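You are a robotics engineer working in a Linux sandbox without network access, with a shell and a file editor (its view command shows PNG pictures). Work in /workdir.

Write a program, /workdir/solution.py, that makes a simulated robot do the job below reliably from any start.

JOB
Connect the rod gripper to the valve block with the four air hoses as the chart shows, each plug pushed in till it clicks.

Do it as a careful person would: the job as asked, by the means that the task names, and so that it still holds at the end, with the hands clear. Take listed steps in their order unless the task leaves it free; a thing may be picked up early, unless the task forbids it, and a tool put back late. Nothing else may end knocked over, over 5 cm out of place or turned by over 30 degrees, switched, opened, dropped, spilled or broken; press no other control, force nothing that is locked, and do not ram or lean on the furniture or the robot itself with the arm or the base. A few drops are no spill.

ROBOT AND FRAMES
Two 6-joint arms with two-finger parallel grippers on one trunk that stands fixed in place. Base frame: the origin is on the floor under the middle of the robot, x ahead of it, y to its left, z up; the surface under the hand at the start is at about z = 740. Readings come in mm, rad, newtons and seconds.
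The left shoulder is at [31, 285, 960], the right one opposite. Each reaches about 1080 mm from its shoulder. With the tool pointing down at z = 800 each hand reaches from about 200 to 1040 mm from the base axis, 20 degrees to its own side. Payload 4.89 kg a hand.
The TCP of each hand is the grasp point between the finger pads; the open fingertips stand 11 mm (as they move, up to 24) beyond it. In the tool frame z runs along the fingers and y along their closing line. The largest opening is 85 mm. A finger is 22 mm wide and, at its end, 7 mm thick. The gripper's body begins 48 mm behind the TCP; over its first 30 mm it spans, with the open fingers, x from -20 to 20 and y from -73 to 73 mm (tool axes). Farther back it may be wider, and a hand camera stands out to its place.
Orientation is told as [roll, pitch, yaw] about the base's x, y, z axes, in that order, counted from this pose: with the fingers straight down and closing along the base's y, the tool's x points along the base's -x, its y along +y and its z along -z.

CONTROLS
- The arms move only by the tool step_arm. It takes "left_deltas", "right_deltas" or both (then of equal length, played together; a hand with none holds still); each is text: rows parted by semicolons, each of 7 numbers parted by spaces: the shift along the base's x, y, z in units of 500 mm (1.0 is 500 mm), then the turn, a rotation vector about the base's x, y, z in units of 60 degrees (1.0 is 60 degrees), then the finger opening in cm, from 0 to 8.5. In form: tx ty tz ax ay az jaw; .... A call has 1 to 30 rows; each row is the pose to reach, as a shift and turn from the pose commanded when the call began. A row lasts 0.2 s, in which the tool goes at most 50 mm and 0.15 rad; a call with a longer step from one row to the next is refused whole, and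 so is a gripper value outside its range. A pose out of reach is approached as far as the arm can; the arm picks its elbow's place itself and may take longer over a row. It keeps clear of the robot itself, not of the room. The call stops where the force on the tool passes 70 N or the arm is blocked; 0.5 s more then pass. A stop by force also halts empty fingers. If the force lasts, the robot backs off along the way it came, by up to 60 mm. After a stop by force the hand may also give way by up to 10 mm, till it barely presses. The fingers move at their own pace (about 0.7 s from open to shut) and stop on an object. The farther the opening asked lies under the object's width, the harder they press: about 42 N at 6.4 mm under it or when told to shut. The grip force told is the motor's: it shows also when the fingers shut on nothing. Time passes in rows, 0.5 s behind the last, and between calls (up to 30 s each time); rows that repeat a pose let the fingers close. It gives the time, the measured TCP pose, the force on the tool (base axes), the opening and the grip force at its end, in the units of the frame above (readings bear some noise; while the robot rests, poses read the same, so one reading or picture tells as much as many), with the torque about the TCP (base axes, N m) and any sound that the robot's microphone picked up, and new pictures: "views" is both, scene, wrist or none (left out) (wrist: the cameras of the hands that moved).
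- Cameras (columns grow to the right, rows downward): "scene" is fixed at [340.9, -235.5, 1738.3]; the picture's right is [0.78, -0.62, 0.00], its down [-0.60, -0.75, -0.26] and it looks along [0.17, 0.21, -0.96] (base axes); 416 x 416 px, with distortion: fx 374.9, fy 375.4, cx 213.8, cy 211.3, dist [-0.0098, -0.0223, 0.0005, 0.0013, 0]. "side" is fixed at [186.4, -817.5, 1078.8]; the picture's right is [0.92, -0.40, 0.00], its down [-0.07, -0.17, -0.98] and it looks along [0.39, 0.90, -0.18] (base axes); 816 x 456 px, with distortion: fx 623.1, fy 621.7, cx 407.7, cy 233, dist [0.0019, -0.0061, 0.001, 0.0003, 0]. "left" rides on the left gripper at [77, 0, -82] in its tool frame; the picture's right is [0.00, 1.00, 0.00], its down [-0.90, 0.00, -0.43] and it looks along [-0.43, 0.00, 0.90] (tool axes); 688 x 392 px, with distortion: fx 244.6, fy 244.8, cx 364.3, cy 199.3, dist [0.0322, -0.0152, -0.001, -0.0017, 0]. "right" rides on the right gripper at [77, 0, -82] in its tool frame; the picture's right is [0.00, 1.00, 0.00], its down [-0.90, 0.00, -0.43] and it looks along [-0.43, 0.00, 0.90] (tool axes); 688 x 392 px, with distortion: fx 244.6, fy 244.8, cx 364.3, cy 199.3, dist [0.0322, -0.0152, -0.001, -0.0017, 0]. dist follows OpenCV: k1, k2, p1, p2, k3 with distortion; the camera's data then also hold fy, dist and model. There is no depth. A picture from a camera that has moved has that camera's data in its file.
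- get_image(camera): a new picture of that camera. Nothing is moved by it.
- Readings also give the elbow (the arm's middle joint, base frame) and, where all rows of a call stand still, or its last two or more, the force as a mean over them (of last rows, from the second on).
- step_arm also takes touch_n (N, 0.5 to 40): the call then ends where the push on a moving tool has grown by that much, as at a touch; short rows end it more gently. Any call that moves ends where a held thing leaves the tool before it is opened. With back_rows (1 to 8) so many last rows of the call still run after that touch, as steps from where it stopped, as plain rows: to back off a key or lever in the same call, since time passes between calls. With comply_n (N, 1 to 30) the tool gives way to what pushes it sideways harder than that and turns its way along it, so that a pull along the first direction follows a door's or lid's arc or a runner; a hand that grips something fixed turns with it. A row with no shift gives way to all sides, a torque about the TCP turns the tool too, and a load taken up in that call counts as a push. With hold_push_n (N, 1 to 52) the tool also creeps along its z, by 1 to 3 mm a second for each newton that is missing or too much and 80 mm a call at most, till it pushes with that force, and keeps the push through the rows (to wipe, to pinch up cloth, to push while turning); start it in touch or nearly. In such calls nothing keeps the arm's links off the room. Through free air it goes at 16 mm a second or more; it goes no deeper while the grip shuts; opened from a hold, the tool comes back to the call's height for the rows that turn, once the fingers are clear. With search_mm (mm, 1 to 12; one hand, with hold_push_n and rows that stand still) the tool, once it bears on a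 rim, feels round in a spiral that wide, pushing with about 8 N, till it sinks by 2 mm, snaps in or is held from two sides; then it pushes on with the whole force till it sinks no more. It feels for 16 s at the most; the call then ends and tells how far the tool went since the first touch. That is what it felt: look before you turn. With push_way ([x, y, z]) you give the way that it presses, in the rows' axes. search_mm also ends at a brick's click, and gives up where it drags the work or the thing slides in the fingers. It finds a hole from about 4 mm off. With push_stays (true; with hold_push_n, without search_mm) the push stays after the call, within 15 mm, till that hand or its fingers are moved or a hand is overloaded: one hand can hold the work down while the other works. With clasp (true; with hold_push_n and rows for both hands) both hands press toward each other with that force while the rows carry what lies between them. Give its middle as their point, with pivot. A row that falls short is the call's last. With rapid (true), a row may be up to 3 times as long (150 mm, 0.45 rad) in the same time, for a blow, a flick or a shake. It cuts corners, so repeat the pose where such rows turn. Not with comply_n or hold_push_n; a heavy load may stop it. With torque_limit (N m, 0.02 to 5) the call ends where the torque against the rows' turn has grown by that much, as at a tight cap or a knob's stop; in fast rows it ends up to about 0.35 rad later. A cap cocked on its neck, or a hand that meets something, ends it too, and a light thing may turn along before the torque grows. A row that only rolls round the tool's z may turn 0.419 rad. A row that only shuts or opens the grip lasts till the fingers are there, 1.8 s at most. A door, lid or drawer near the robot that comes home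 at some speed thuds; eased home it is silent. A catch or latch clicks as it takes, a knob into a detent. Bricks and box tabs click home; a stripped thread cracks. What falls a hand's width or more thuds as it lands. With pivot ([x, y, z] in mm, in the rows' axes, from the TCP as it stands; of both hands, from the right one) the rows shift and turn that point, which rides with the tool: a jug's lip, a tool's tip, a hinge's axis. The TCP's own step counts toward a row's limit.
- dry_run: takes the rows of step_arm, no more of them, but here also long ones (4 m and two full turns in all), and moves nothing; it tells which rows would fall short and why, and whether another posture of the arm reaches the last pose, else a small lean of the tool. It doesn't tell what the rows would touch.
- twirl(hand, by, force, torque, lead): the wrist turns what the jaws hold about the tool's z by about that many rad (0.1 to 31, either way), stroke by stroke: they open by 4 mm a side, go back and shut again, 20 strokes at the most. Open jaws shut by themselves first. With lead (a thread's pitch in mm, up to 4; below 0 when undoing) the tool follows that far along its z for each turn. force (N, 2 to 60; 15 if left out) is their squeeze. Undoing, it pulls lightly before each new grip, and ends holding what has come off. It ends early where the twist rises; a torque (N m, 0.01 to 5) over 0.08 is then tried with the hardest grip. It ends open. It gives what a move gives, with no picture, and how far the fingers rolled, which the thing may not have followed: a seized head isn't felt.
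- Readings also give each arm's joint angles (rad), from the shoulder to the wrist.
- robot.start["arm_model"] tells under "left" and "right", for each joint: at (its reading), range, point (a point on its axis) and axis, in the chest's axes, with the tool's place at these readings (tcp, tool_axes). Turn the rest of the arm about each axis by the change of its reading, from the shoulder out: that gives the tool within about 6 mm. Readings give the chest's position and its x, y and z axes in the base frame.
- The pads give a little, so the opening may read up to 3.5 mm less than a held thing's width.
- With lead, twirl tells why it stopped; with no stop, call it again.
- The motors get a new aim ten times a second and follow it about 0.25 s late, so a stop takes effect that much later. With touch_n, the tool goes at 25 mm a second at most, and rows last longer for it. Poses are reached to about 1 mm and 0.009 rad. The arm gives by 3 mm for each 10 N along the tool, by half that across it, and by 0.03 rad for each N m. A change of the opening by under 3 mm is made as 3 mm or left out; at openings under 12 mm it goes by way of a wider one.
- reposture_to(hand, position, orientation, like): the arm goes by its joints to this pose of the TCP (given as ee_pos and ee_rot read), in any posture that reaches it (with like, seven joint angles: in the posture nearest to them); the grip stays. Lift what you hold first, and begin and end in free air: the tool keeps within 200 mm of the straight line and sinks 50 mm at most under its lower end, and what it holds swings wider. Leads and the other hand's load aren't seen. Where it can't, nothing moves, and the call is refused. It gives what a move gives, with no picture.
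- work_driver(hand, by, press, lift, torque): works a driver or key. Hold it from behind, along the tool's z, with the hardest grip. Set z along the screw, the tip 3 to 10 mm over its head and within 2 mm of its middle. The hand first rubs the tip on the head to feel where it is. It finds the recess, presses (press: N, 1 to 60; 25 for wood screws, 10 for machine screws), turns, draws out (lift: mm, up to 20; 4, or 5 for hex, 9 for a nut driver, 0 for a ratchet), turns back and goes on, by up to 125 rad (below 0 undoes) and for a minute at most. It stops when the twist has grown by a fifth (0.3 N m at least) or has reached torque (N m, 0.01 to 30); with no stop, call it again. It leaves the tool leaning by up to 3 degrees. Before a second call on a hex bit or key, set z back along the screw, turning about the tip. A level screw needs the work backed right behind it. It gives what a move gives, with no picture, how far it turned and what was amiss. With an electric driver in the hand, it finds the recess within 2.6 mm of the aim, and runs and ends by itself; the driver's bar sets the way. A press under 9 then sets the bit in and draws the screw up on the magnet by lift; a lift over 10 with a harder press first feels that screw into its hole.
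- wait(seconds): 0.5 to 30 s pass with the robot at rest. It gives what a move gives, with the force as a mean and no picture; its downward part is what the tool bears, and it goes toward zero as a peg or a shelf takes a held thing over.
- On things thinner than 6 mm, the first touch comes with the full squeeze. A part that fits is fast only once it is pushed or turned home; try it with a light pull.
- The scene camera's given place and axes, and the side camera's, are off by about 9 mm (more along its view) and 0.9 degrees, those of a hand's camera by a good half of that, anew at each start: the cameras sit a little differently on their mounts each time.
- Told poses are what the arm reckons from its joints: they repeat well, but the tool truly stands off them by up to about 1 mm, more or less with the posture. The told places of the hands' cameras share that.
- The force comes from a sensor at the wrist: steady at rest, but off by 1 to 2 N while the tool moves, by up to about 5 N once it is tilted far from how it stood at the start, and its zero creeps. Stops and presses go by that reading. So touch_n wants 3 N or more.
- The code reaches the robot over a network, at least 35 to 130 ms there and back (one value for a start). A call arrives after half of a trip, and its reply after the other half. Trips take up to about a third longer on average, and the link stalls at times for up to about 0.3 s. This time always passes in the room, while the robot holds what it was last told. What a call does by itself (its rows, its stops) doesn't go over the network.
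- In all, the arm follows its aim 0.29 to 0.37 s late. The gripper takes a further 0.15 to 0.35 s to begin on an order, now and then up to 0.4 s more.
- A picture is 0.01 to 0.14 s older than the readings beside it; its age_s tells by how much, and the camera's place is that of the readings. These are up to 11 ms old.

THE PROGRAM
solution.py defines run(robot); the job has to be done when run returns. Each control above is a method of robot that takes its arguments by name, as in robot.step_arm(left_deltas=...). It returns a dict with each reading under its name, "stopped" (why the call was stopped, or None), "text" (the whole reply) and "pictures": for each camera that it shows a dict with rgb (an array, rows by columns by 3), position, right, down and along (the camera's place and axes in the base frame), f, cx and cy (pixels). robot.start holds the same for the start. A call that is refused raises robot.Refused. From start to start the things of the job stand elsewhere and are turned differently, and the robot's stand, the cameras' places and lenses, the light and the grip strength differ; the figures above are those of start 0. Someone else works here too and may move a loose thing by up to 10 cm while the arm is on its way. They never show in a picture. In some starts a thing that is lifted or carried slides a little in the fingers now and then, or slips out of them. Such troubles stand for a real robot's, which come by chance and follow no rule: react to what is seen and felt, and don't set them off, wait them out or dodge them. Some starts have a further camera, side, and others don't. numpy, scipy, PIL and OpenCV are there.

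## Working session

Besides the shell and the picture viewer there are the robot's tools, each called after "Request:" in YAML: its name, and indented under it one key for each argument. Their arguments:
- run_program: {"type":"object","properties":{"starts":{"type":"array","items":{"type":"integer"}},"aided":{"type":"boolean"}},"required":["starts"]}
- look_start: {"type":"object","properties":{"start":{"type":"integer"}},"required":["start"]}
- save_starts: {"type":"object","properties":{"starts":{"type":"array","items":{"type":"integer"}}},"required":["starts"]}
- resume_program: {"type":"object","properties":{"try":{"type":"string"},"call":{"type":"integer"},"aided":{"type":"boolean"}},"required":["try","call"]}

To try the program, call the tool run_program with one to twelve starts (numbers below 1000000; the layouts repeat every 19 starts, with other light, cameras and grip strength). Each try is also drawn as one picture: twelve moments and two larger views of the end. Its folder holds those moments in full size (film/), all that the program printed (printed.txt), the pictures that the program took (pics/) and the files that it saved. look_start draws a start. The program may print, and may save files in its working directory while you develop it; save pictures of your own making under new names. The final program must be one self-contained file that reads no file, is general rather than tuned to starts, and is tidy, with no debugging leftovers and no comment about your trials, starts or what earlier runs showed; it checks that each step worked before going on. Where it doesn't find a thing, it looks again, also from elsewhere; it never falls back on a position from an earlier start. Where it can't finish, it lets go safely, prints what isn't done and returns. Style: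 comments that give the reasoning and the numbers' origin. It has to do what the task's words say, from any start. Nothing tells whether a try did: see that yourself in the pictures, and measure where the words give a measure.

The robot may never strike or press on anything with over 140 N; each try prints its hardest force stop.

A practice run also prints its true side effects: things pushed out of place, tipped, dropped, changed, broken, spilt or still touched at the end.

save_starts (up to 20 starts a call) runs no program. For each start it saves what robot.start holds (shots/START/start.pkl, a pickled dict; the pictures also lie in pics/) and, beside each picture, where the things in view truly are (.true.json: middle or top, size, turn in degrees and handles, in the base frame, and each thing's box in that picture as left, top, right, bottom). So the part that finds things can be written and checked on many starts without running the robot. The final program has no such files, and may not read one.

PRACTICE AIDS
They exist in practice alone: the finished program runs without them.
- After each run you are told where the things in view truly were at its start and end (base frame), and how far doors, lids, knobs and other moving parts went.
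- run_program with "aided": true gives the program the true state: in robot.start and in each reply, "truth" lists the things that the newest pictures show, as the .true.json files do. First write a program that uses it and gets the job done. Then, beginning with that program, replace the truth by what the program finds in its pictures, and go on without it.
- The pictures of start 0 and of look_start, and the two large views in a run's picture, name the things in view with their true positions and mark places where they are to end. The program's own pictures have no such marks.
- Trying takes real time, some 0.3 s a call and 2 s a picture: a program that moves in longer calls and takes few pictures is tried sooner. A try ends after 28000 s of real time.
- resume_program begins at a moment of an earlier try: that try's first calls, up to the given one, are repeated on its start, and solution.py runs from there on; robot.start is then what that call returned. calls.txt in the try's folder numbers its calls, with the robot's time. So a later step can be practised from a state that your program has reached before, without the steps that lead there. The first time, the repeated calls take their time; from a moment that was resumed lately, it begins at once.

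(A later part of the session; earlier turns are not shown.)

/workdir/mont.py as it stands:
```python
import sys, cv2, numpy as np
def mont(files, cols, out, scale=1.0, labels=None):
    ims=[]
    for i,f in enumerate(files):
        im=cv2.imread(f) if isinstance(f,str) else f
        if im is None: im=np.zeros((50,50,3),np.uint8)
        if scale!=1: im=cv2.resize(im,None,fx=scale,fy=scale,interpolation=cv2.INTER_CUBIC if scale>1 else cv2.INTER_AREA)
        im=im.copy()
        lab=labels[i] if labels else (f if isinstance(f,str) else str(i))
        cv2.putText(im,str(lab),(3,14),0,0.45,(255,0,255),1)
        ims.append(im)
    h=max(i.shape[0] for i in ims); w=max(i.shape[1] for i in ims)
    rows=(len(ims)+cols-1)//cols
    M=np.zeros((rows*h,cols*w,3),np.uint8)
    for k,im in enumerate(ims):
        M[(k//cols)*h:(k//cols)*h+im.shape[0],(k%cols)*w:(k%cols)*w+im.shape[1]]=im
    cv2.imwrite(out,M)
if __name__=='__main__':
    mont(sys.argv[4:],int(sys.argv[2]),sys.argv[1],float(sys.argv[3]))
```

View /workdir/v/a.png

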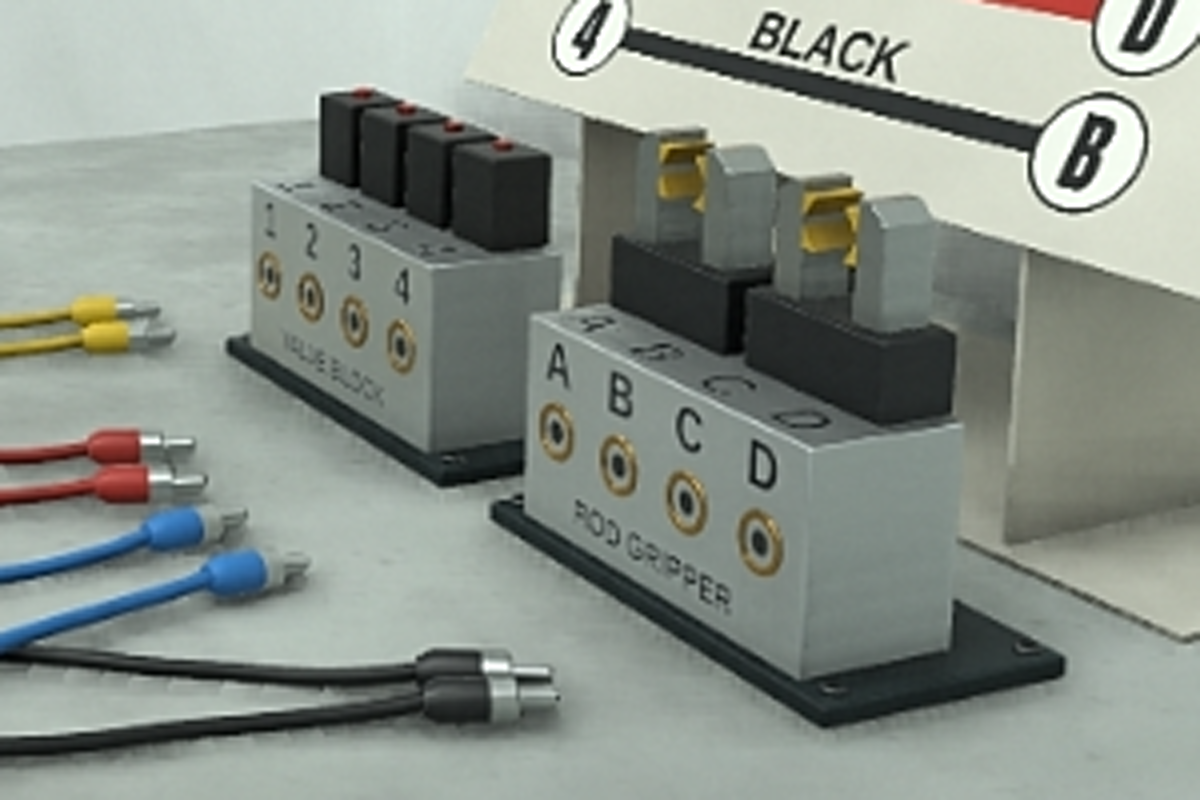

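```bash
cd /workdir; python3 mont.py v/a.png 2 1 shots/{0,3,7,15}/pics/000_{left,right}.png; python3 - <<'E'
import pickle,numpy as np
d=pickle.load(open('/workdir/shots/0/start.pkl','rb'))['pictures']
def ray(p,u,v):
    x=(u-p['cx'])/p['f'];y=(v-p['cy'])/p['fy']
    r=p['right']*x+p['down']*y+p['along'];return r/np.linalg.norm(r)
def tri(obs):
    A=np.zeros((3,3));b=np.zeros(3)
    for p,u,v in obs:
        r=ray(p,u,v);M=np.eye(3)-np.outer(r,r);A+=M;b+=M@p['position']
    return np.linalg.solve(A,b)
s=d['side'];l=d['left']
for (a,b),(c,e) in [((268,277),(326,213)),((400,346),(260,213)),((555,432),(200,213)),((760,542),(130,213))]:
    print(tri([(s,380+a/4,220+b/4),(l,c,e)]))
E
```

```text
[663.70257753 113.99741366 785.16910506]
[661.83237713  -3.59122507 788.13832587]
[ 662.221155   -111.47671081  787.54264189]
[ 658.65959475 -231.1601955   791.83547044]
```

View /workdir/v/a.png

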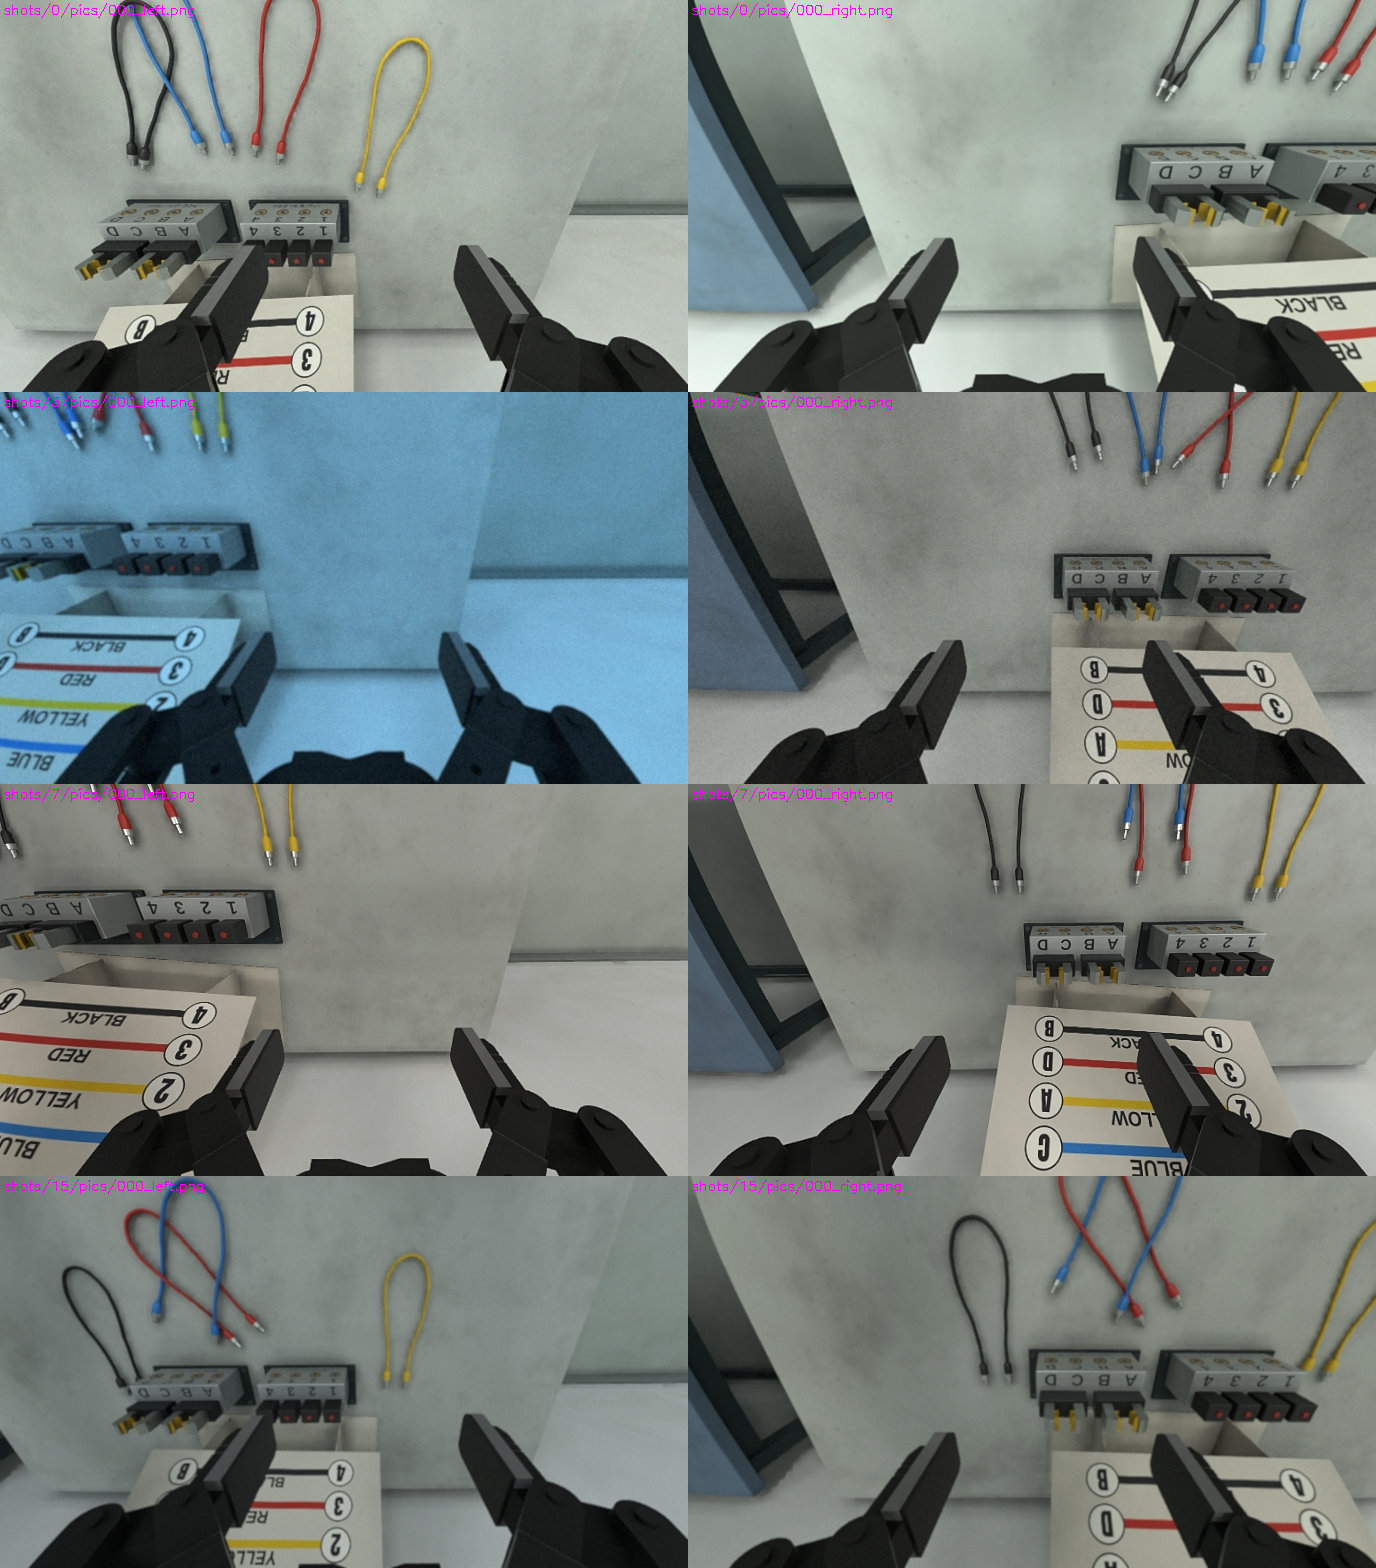

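```bash
cd /workdir; cat > lib0.py <<'E'
import numpy as np, cv2, pickle
from scipy.spatial.transform import Rotation as Rot
DOWN=np.diag([-1.,1.,-1.])
def tool(yaw=0,tilt=0,roll=0):
    return Rot.from_euler('z',yaw,degrees=True).as_matrix()@Rot.from_euler('x',roll,degrees=True).as_matrix()@Rot.from_euler('y',-tilt,degrees=True).as_matrix()@DOWN
class Rig:
    def __init__(s,robot):
        s.r=robot; s.last=robot.start; s.jaw={h:robot.start[h+'_finger_gap'] for h in('left','right')}; s.log=[]
    def pose(s,h):
        return np.array(s.last[h+'_ee_pos']),Rot.from_euler('xyz',s.last[h+'_ee_rot']).as_matrix()@DOWN
    def move(s,h,p=None,R=None,jaw=None,step=45,hold=0,**kw):
        p0,R0=s.pose(h)
        d=np.zeros(3) if p is None else np.array(p,float)-p0
        w=np.zeros(3) if R is None else Rot.from_matrix(R@R0.T).as_rotvec()
        if jaw is not None: s.jaw[h]=jaw
        n=int(max(1,np.ceil(np.linalg.norm(d)/step),np.ceil(np.linalg.norm(w)/0.14)))
        rows=[np.r_[d*k/n/500,w*k/n/(np.pi/3),min(8.5,s.jaw[h]/10)] for k in list(range(1,n+1))+[n]*hold]
        s.last=s.r.step_arm(**{h+'_deltas':';'.join(' '.join('%.5f'%x for x in r) for r in rows)},**kw)
        L=s.last
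        print(h,'t',L['time'],L[h+'_ee_pos'],L[h+'_ee_rot'],'F',L[h+'_ft_force'],L[h+'_torque'],'gap',L[h+'_finger_gap'],L[h+'_grasp_force'],L['stopped'],L.get('sound'))
        return L
    def pic(s,cam,tag=''):
        r=s.r.get_image(camera=cam)
        p=r['pictures'][cam]
        s.log.append(dict(tag=tag,cam=cam,pic=p,read={k:v for k,v in s.last.items() if k!='pictures'},reply={k:v for k,v in r.items() if k!='pictures'}))
        pickle.dump(s.log,open('log.pkl','wb'))
        return p
E
cat lib0.py > solution.py; cat >> solution.py <<'E'
def run(robot):
    g=Rig(robot)
    g.move('left',[500,0,980],tool(0,25)); g.pic('left')
    print(g.log[-1]['reply'])
    g.move('left',[560,55,900],tool(0,35)); g.pic('left')
    g.move('left',[600,55,840],tool(0,40)); g.pic('left')
    g.move('left',[600,100,840],tool(-25,40)); g.pic('left')
    g.move('left',[600,0,840],tool(25,40)); g.pic('left')
    g.move('left',[610,55,820],tool(0,20),jaw=14,hold=4); g.pic('left'); g.pic('side')
    g.move('left',jaw=0,hold=4); g.pic('left')
    g.move('left',jaw=30,hold=4); g.pic('left'); g.pic('side')
    g.move('left',[610,-170,840],tool(0,40),jaw=85); g.pic('left')
    g.move('left',[610,-120,840],tool(-25,40),jaw=85); g.pic('left')
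    g.move('left',[590,20,830],tool(0,0),jaw=85); g.pic('left')
    g.move('left',[565,20,790],tool(0,0),jaw=85); g.pic('left')
    g.move('left',[570,-200,790],tool(0,0),jaw=85); g.pic('left')
    print(g.last['text'])
E
```

```text
(no output)
```

Request:
run_program:
  starts: [0]
  aided: true

```text
start 0: the program ran to its end; ended at 23 s after 28 calls; force stops 0; side effects: none; picture: runs/002_start0/film.png
truly, at the start (base frame, mm): blue air hose middle [420.0, -87.0, 745.0]; blue hose plug middle [552.0, -45.0, 747.0], turned -82.0 degrees; blue hose plug middle [553.0, -92.0, 747.0], turned -81.0 degrees; yellow air hose middle [499.0, 233.0, 743.0]; yellow hose plug middle [634.0, 217.0, 747.0], turned -106.0 degrees; yellow hose plug middle [623.0, 176.0, 747.0], turned -106.0 degrees; red air hose middle [435.0, 65.0, 743.0]; red hose plug middle [569.0, 40.0, 747.0], turned -109.0 degrees; red hose plug middle [555.0, 0.0, 747.0], turned -109.0 degrees; black air hose middle [455.0, -151.0, 745.0]; black hose plug middle [582.0, -194.0, 747.0], turned -117.0 degrees; black hose plug middle [573.0, -210.0, 747.0], turned -109.0 degrees; hose chart middle [896.0, -37.0, 928.0], turned -87.0 degrees
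truly, at the end (base frame, mm): blue air hose middle [420.0, -87.0, 745.0]; blue hose plug middle [552.0, -45.0, 747.0], turned -82.0 degrees; blue hose plug middle [553.0, -92.0, 747.0], turned -81.0 degrees; yellow air hose middle [499.0, 233.0, 743.0]; yellow hose plug middle [634.0, 217.0, 747.0], turned -106.0 degrees; yellow hose plug middle [623.0, 176.0, 747.0], turned -106.0 degrees; red air hose middle [435.0, 65.0, 743.0]; red hose plug middle [569.0, 40.0, 747.0], turned -109.0 degrees; red hose plug middle [555.0, 0.0, 747.0], turned -109.0 degrees; black air hose middle [455.0, -151.0, 745.0]; black hose plug middle [582.0, -194.0, 747.0], turned -117.0 degrees; black hose plug middle [573.0, -210.0, 747.0], turned -109.0 degrees; hose chart middle [896.0, -37.0, 928.0], turned -87.0 degrees
aw': -117.0, 'tilt': 90, 'foot_top_z': [740.0, 754.0]}, {'name': 'black hose plug', 'centre': [573.0, -210.0, 747.0], 'size': [14.0, 14.0, 42.0], 'yaw': -109.0, 'tilt': 90, 'foot_top_z': [740.0, 754.0]}, {'name': 'hose chart', 'centre': [896.0, -37.0, 928.0], 'size': [420.0, 195.0, 375.0], 'yaw': -87.0, 'tilt': 0, 'foot_top_z': [740.0, 1115.0]}]}
left t 3.0 [561.0, 54.7, 899.7] [-0.012, -0.611, 0.007] F [1.5, -2.6, 0.6] [0.32, 0.15, 0.22] gap 85.2 0.1 None None
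left t 4.1 [598.9, 54.2, 840.7] [0.007, -0.695, -0.003] F [1.8, -2.1, 1.5] [0.25, 0.27, 0.19] gap 85.2 0.0 None None
left t 5.6 [600.3, 99.8, 840.0] [-0.005, -0.701, -0.431] F [1.2, -2.6, 1.0] [0.33, 0.14, 0.15] gap 85.2 0.1 None None
left t 7.7 [600.0, 0.8, 839.3] [0.003, -0.703, 0.438] F [1.2, -1.7, 1.1] [0.18, 0.19, 0.17] gap 85.2 0.1 None None
left t 10.2 [610.4, 55.0, 820.6] [-0.007, -0.348, 0.0] F [1.5, -0.9, 0.3] [0.13, 0.17, 0.03] gap 14.0 0.1 None None
left t 12.4 [610.4, 55.0, 820.5] [-0.007, -0.348, 0.0] F [1.4, -0.8, 0.2] [0.12, 0.15, 0.03] gap 0.0 34.0 None None
left t 14.5 [610.4, 55.0, 820.5] [-0.007, -0.348, 0.0] F [1.2, -0.7, 0.3] [0.11, 0.13, 0.03] gap 30.0 0.0 None None
left t 16.7 [609.8, -171.3, 839.5] [0.004, -0.695, -0.003] F [2.0, -2.0, 1.1] [0.25, 0.26, 0.19] gap 84.8 0.0 None None
left t 18.3 [609.8, -119.4, 840.9] [0.0, -0.7, -0.44] F [1.9, -3.1, 0.9] [0.36, 0.18, 0.18] gap 84.8 0.0 None None
left t 20.2 [589.8, 20.4, 829.3] [0.0, 0.0, 0.0] F [0.8, -0.5, 0.4] [0.08, 0.1, -0.01] gap 84.8 0.1 None None
left t 21.4 [565.5, 19.7, 790.2] [0.003, -0.003, 0.0] F [0.3, -0.1, 0.1] [0.01, 0.05, 0.01] gap 84.8 0.2 None None
left t 23.2 [570.0, -200.1, 790.1] [0.0, 0.005, 0.0] F [0.3, 0.4, -0.2] [-0.07, 0.06, -0.01] gap 84.8 0.0 None None
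time: 23.2
left_ee_pos: [570.0, -200.1, 790.1]
left_ee_rot: [0.0, 0.005, 0.0]
left_ft_force: [0.3, 0.4, -0.2]
left_torque: [-0.07, 0.06, -0.01]
left_finger_gap: 84.8
left_grasp_force: 0.0
left_joint angles: [0.714, 0.939, 0.0, 1.103, 2.04, 1.567, 0.714]
left_elbow: [315.1, 190.1, 1211.0]
right_ee_pos: [645.4, -369.8, 1041.8]
right_ee_rot: [-0.003, 0.0, -0.002]
right_ft_force: [0.2, 0.5, 0.0]
right_torque: [-0.06, 0.04, -0.01]
right_finger_gap: 85.2
right_grasp_force: 0.1
right_joint angles: [-0.143, 0.215, 0.0, 1.592, 1.806, 1.574, -0.141]
right_elbow: [150.9, -426.1, 1374.8]
left joints allow a turn about the tool's z of: [3.665, -2.269]
chest position: [-0.1, 0.1, 960.2]
chest axes: [[1.0, -0.0001, 0.0], [0.0001, 1.0, 0.0001], [0.0, -0.0001, 1.0]]
```

```bash
cd /workdir; ls runs/002_start0 runs/002_start0/pics; head -c 1500 runs/002_start0/printed.txt; python3 mont.py v/a.png 2 1 $(ls runs/002_start0/pics/*.png | grep -v 000_ | head -8);  python3 mont.py v/b.png 2 1 $(ls runs/002_start0/pics/*.png | grep -v 000_ | tail -7)
```

```text
runs/002_start0:
calls.txt
film
film.png
log.pkl
pics
printed.txt
solution.py

runs/002_start0/pics:
000_left.json
000_left.png
000_right.json
000_right.png
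000_scene.json
000_scene.png
000_side.json
000_side.png
002_left.json
002_left.png
004_left.json
004_left.png
006_left.json
006_left.png
009_left.json
009_left.png
011_left.json
011_left.png
013_left.json
013_left.png
014_side.json
014_side.png
017_left.json
017_left.png
019_left.json
019_left.png
020_side.json
020_side.png
022_left.json
022_left.png
025_left.json
025_left.png
027_left.json
027_left.png
029_left.json
029_left.png
031_left.json
031_left.png
left t 1.7 [499.1, 1.0, 980.0] [0.007, -0.435, -0.004] F [0.8, -1.2, 0.6] [0.17, 0.11, 0.07] gap 85.2 0.1 None None
{'stopped': None, 'text': 'taken', 'taken': '', 'truth': [{'name': 'blue air hose', 'centre': [420.0, -87.0, 745.0], 'corners': [[336.0, -124.0, 743.0], [534.0, -95.0, 749.0], [533.0, -47.0, 747.0], [327.0, -81.0, 743.0]], 'top_z': 749.0}, {'name': 'blue hose plug', 'centre': [552.0, -45.0, 747.0], 'size': [14.0, 14.0, 42.0], 'yaw': -82.0, 'tilt': 90, 'foot_top_z': [740.0, 754.0]}, {'name': 'blue hose plug', 'centre': [553.0, -92.0, 747.0], 'size': [14.0, 14.0, 42.0], 'yaw': -81.0, 'tilt': 86, 'foot_top_z': [739.0, 756.0]}, {'name': 'yellow air hose', 'centre': [499.0, 233.0, 743.0], 'corners': [[604.0, 182.0, 747.0], [615.0, 222.0, 747.0], [416.0, 280.0, 743.0], [406.0, 236.0, 743.0]], 'top_z': 747.0}, {'name': 'yellow hose plug', 'centre': [634.0, 217.0, 747.0], 'size': [14.0, 14.0, 42.0], 'yaw': -106.0, 'tilt': 90, 'foot_top_z': [740.0, 754.0]}, {'name': 'yellow hose plug', 'centre': [623.0, 176.0, 747.0], 'size': [14.0, 14.0, 42.0], 'yaw': -106.0, 'tilt': 90, 'foot_top_z': [740.0, 754.0]}, {'name': 'red air hose', 'centre': [435.0, 65.0, 743.0], 'corners': [[536.0, 7.0, 747.0], [550.0, 46.0, 747.0], [355.0, 116.0, 743.0], [342.0, 75.0, 743.0]], 'top_z': 747.0}, {'name': 'red hose plug', 'centre': [569.0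, 40.0, 747.0], 'size': [14.0, 14.0, 42.0], 'yaw': -109.0, 'tilt': 90, 'foot_top_z': [740.0, 754.0]}, {'name': 'red hose plug', 'centre': [555.0, 0.0, 747.0],
```

View /workdir/v/a.png

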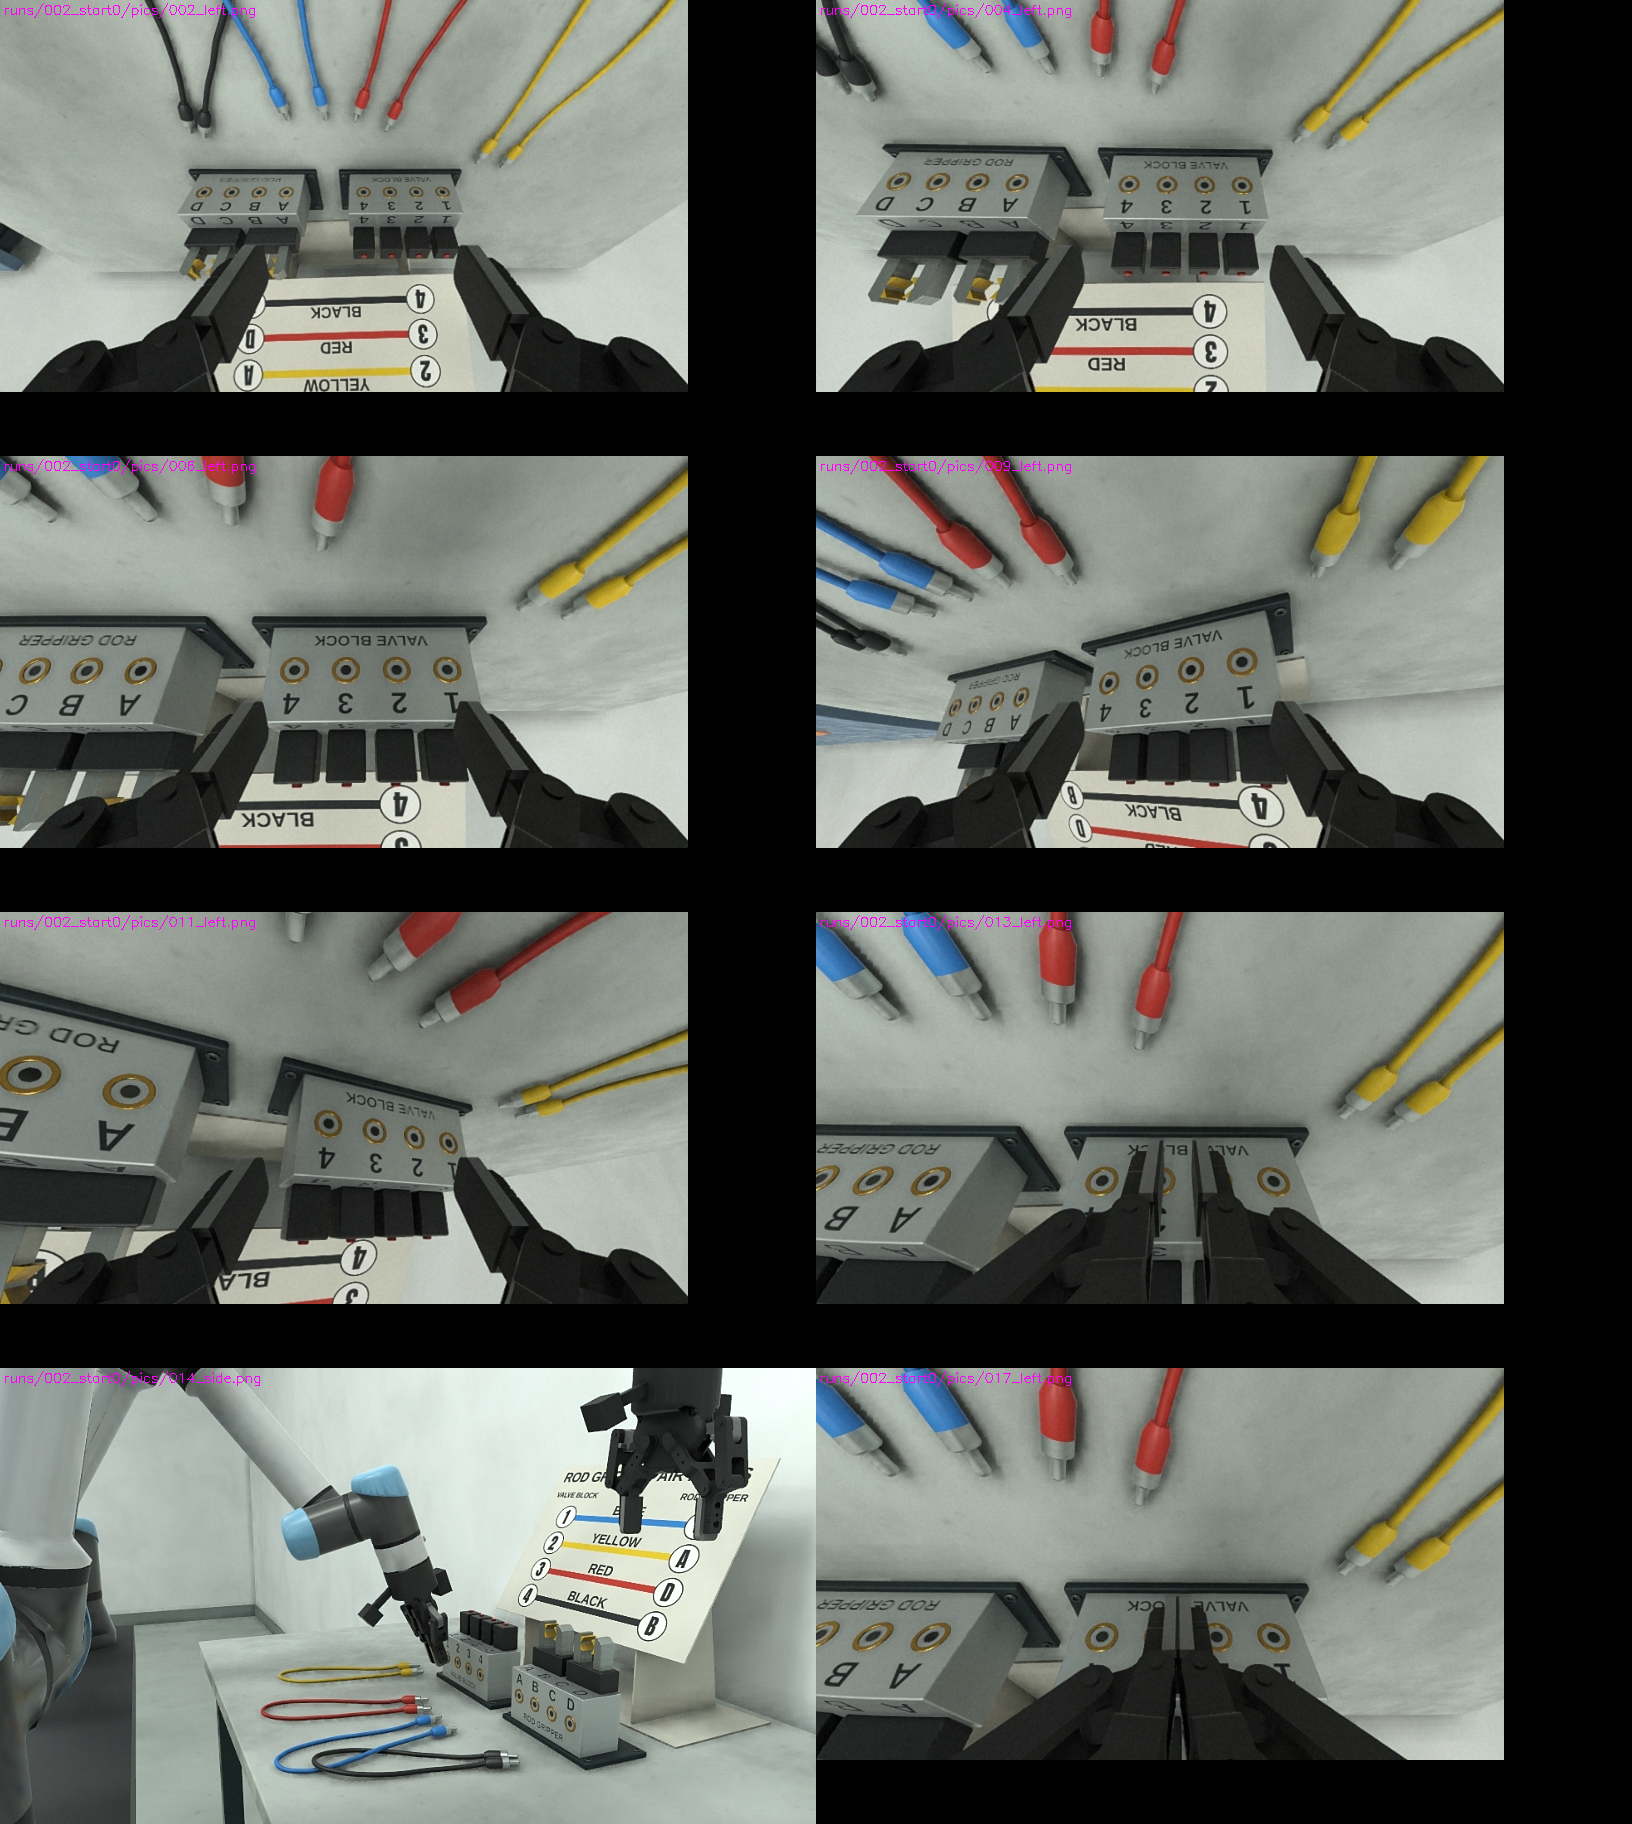

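View /workdir/v/b.png

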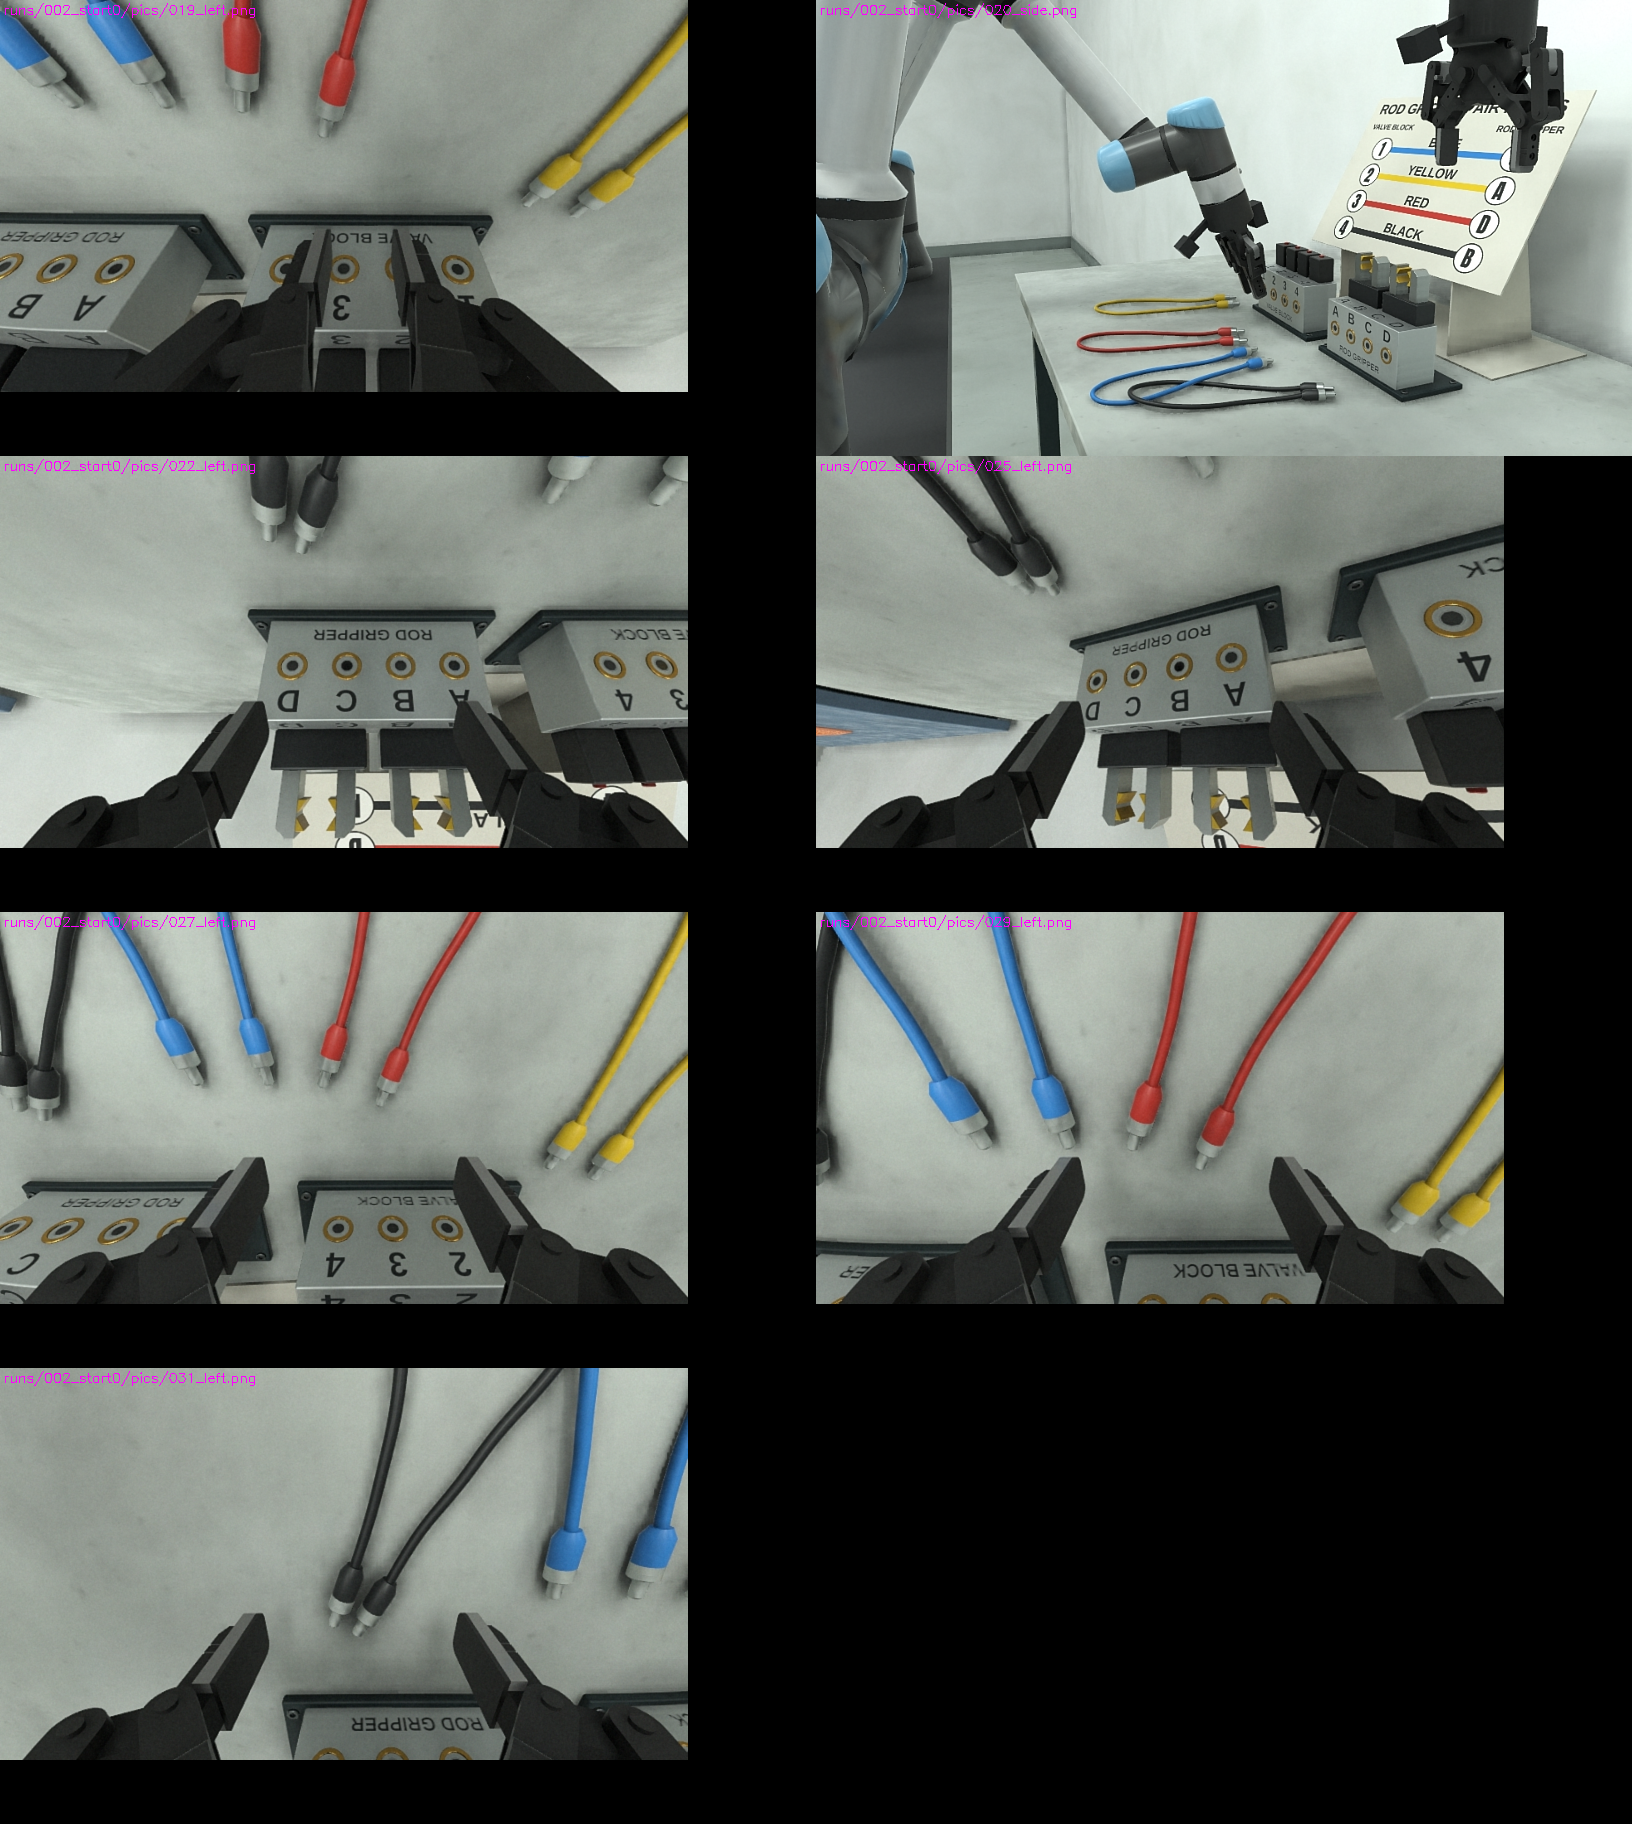

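```bash
cd /workdir; cat > ba0.py <<'E'
import pickle,numpy as np,cv2
from scipy.optimize import least_squares
from scipy.spatial.transform import Rotation as Rot
from lib0 import DOWN
log=[l for l in pickle.load(open('runs/002_start0/log.pkl','rb')) if l['cam']=='left']
def proj(P,C,Rc,p):
    q=(P-C)@Rc; x=q[...,0]/q[...,2]; y=q[...,1]/q[...,2]; r2=x*x+y*y; k1,k2,p1,p2,k3=p['dist']
    d=1+k1*r2+k2*r2*r2
    return np.stack([p['f']*(x*d+2*p1*x*y+p2*(r2+2*x*x))+p['cx'],p['fy']*(y*d+p1*(r2+2*y*y)+2*p2*x*y)+p['cy']],-1)
seeds={0:{0:(441,191),1:(415,192),2:(389,192),3:(364,192),4:(286,192),5:(258,192),6:(231,192),7:(203,193)},
1:{0:(427,186),1:(388,186),2:(351,185),3:(313,185),4:(201,183),5:(162,182),6:(122,182),7:(82,181)},
2:{0:(447,213),1:(396,213),2:(346,213),3:(295,213),4:(140,214),5:(86,214),6:(34,215)},
3:{0:(426,206),1:(375,214),2:(331,221),3:(293,227),4:(204,241),5:(180,245),6:(159,248),7:(139,251)},
4:{0:(449,230),1:(414,225),2:(374,219),3:(328,211),4:(129,179),5:(30,162)},
5:{0:(457,269),3:(286,269),4:(115,269),5:(57,268)},
8:{2:(661,209),3:(609,209),4:(454,209),5:(400,209),6:(346,209),7:(292,209)},
9:{3:(636,162),4:(415,201),5:(363,210),6:(319,218),7:(281,225)},
10:{1:(446,316),2:(392,316),3:(338,316),5:(118,318),6:(65,317)}}
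obs=[]
for i,s in seeds.items():
    im=log[i]['pic']['rgb'].astype(float)
    g=im.mean(2)
    for k,(u,v) in s.items():
        c=np.array([u,v],float)
        # scale
        ks=sorted(s);sp=min(np.hypot(*(np.array(s[k])-s[j]))/abs(j-k) for j in ks if j!=k)
        for it in range(5):
            Y,X=np.mgrid[:g.shape[0],:g.shape[1]]
            m=np.hypot(X-c[0],Y-c[1])<sp*0.15
            w=np.clip(np.percentile(g[m],80)*0.85-g,0,None)*m
            c=np.array([(w*X).sum(),(w*Y).sum()])/w.sum()
        obs.append((i,k,c))
def cam(i,x):
    p=log[i]['pic'];Rc=np.c_[p['right'],p['down'],p['along']]
    return p['position']+Rc@x[:3],Rc@Rot.from_rotvec(x[3:6]).as_matrix(),p
def res(x):
    P=x[6:].reshape(8,3)
    return np.concatenate([proj(P[k],*cam(i,x))-c for i,k,c in obs])
x0=np.r_[np.zeros(6),np.array([[670,y,790] for y in (110,72,35,0,-110,-150,-190,-230)]).ravel()]
r=least_squares(res,x0)
np.set_printoptions(precision=2,suppress=True)
print(r.x[:3],np.degrees(r.x[3:6]),r.fun.std());print(r.x[6:].reshape(8,3))
print(np.sqrt(np.diag(np.linalg.inv(r.jac.T@r.jac)))[:9]*r.fun.std())
for (i,k,c),e in zip(obs,r.fun.reshape(-1,2)): print(i,k,e,end=';')
pickle.dump(r.x,open('ba0.pkl','wb'))
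for l in log[:3]:
    p=l['pic'];R=Rot.from_euler('xyz',l['read']['left_ee_rot']).as_matrix()@DOWN
    print(R.T@(p['position']-l['read']['left_ee_pos']),np.round(R.T@p['along'],4).tolist(),np.round(R.T@p['right'],4).tolist())
E
python3 ba0.py
```

```text
[0.5  2.52 5.91] [ 0.24  0.79 -0.11] 0.18075326309408948
[[ 664.4   120.73  785.5 ]
 [ 664.52   82.78  785.45]
 [ 664.37   44.67  785.54]
 [ 664.44    6.52  785.44]
 [ 664.37 -103.63  785.5 ]
 [ 664.31 -141.62  785.42]
 [ 664.52 -179.8   785.21]
 [ 664.62 -217.99  785.24]]
[0.14 0.15 0.08 0.   0.   0.   0.19 0.14 0.19]
0 0 [0.19 0.02];0 1 [0.14 0.06];0 2 [0.16 0.11];0 3 [0.11 0.06];0 4 [0.   0.11];0 5 [0.07 0.12];0 6 [-0.05  0.07];0 7 [-0.11  0.07];1 0 [0.15 0.03];1 1 [0.17 0.05];1 2 [0.16 0.05];1 3 [0.08 0.05];1 4 [0.12 0.12];1 5 [-0.08 -0.1 ];1 6 [-0.05 -0.1 ];1 7 [0.03 0.05];2 0 [0.13 0.28];2 1 [0.25 0.3 ];2 2 [0.17 0.35];2 3 [0.13 0.27];2 4 [-0.13  0.23];2 5 [-0.03  0.19];2 6 [0.21 0.15];3 0 [-0.15  0.02];3 1 [-0.08 -0.05];3 2 [-0.05 -0.02];3 3 [-0.14 -0.01];3 4 [-0.31 -0.01];3 5 [-0.28 -0.01];3 6 [-0.17 -0.09];3 7 [-0.03 -0.09];4 0 [-0.27 -0.05];4 1 [-0.2   0.01];4 2 [-0.18 -0.01];4 3 [-0.32 -0.09];4 4 [-0.25 -0.04];4 5 [-0.3  -0.03];5 0 [ 0.01 -0.26];5 3 [ 0.21 -0.15];5 4 [ 0.46 -0.33];5 5 [ 0.66 -0.21];8 2 [ 0.  -0.1];8 3 [-0.19 -0.11];8 4 [ 0.08 -0.08];8 5 [ 0.27 -0.11];8 6 [ 0.08 -0.4 ];8 7 [ 0.06 -0.19];9 3 [0.25 0.16];9 4 [0.09 0.27];9 5 [0.11 0.05];9 6 [0.05 0.05];9 7 [0.01 0.2 ];10 1 [-0.22 -0.25];10 2 [-0.18 -0.27];10 3 [-0.29 -0.26];10 5 [-0.27  0.16];10 6 [-0.19  0.16];[ 77.62   1.05 -80.94] [-0.4313, -0.0008, 0.9022] [-0.0004, 1.0, 0.0008]
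[ 77.74   0.9  -81.45] [-0.4306, 0.0, 0.9025] [-0.0003, 1.0, -0.0003]
[ 78.04   1.23 -80.82] [-0.4319, -0.0015, 0.9019] [-0.001, 1.0, 0.0012]
```

```bash
cd /workdir; cat > rect0.py <<'E'
exec(open('ba0.py').read().split('seeds=')[0])
x=pickle.load(open('ba0.pkl','rb'))
def cam(i,x):
    p=log[i]['pic'];Rc=np.c_[p['right'],p['down'],p['along']]
    return p['position']+Rc@x[:3],Rc@Rot.from_rotvec(x[3:6]).as_matrix(),p
def rect(i,o,u,v,w,h,s):
    U,V=np.meshgrid(np.arange(-w,w,1/s),np.arange(-h,h,1/s))
    P=np.array(o)+U[...,None]*np.array(u)+V[...,None]*np.array(v)
    m=proj(P,*cam(i,x)).astype(np.float32)
    return cv2.remap(log[i]['pic']['rgb'][...,::-1],m[...,0],m[...,1],cv2.INTER_CUBIC)
def grid(im,s,d=10):
    im=im.copy();h,w=im.shape[:2]
    for a in range(-20,21):
        for b in range(-20,21):
            cv2.circle(im,(int(w/2+a*d*s),int(h/2+b*d*s)),1,(255,0,255),-1)
    return im
from mont import mont
ims=[grid(rect(i,[664.4,6.5,785.5],[0,-1,0],[0,0,-1],25,25,8),8,5) for i in (2,4,5,9)]
ims+=[grid(rect(i,o,[np.cos(np.radians(a)),np.sin(np.radians(a)),0],[np.sin(np.radians(a)),-np.cos(np.radians(a)),0],25,25,8),8,5) for i,o,a in ((10,[555,0,747],-19),(11,[555,0,747],-19),(5,[555,0,747],-19),(12,[573,-210,747],-19))]
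mont(ims,4,'v/a.png')
mont([grid(rect(2,[664.4,63.6,785.5],[0,-1,0],[0,0,-1],100,60,4),4),grid(rect(8,[664.4,-160.7,785.5],[0,-1,0],[0,0,-1],100,60,4),4)],2,'v/b.png')
for l in log:
    p=l['pic'];R=Rot.from_euler('xyz',l['read']['left_ee_rot']).as_matrix()@DOWN
    print(np.round(R.T@(p['position']-l['read']['left_ee_pos']),2),np.round(R.T@p['along'],4).tolist(),np.round(R.T@p['right'],4).tolist())
E
python3 rect0.py
```

```text
[ 77.62   1.05 -80.94] [-0.4313, -0.0008, 0.9022] [-0.0004, 1.0, 0.0008]
[ 77.74   0.9  -81.45] [-0.4306, 0.0, 0.9025] [-0.0003, 1.0, -0.0003]
[ 78.04   1.23 -80.82] [-0.4319, -0.0015, 0.9019] [-0.001, 1.0, 0.0012]
[ 77.99   1.02 -81.66] [-0.4312, 0.001, 0.9023] [-0.0002, 1.0, -0.0011]
[ 77.27   1.28 -81.08] [-0.432, -0.0011, 0.9018] [-0.0005, 1.0, 0.0009]
[ 77.61   1.03 -81.35] [-0.4312, -0.0001, 0.9022] [0.0001, 1.0, 0.0001]
[ 77.61   1.03 -81.35] [-0.4312, 0.0, 0.9022] [0.0001, 1.0, 0.0001]
[ 77.61   1.03 -81.35] [-0.4312, 0.0, 0.9022] [0.0001, 1.0, 0.0001]
[ 77.6    1.09 -81.36] [-0.4306, -0.0004, 0.9025] [-0.0, 1.0, 0.0004]
[ 78.41   0.86 -80.82] [-0.4305, 0.0018, 0.9026] [-0.0006, 1.0, -0.0021]
[ 77.1   1.2 -80.8] [-0.4325, 0.0026, 0.9016] [0.0014, 1.0, -0.0022]
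[ 77.26   1.24 -80.73] [-0.4321, 0.001, 0.9018] [0.0005, 1.0, -0.0009]
[ 77.41   1.5  -80.81] [-0.4319, 0.0004, 0.9019] [0.0005, 1.0, -0.0002]
```

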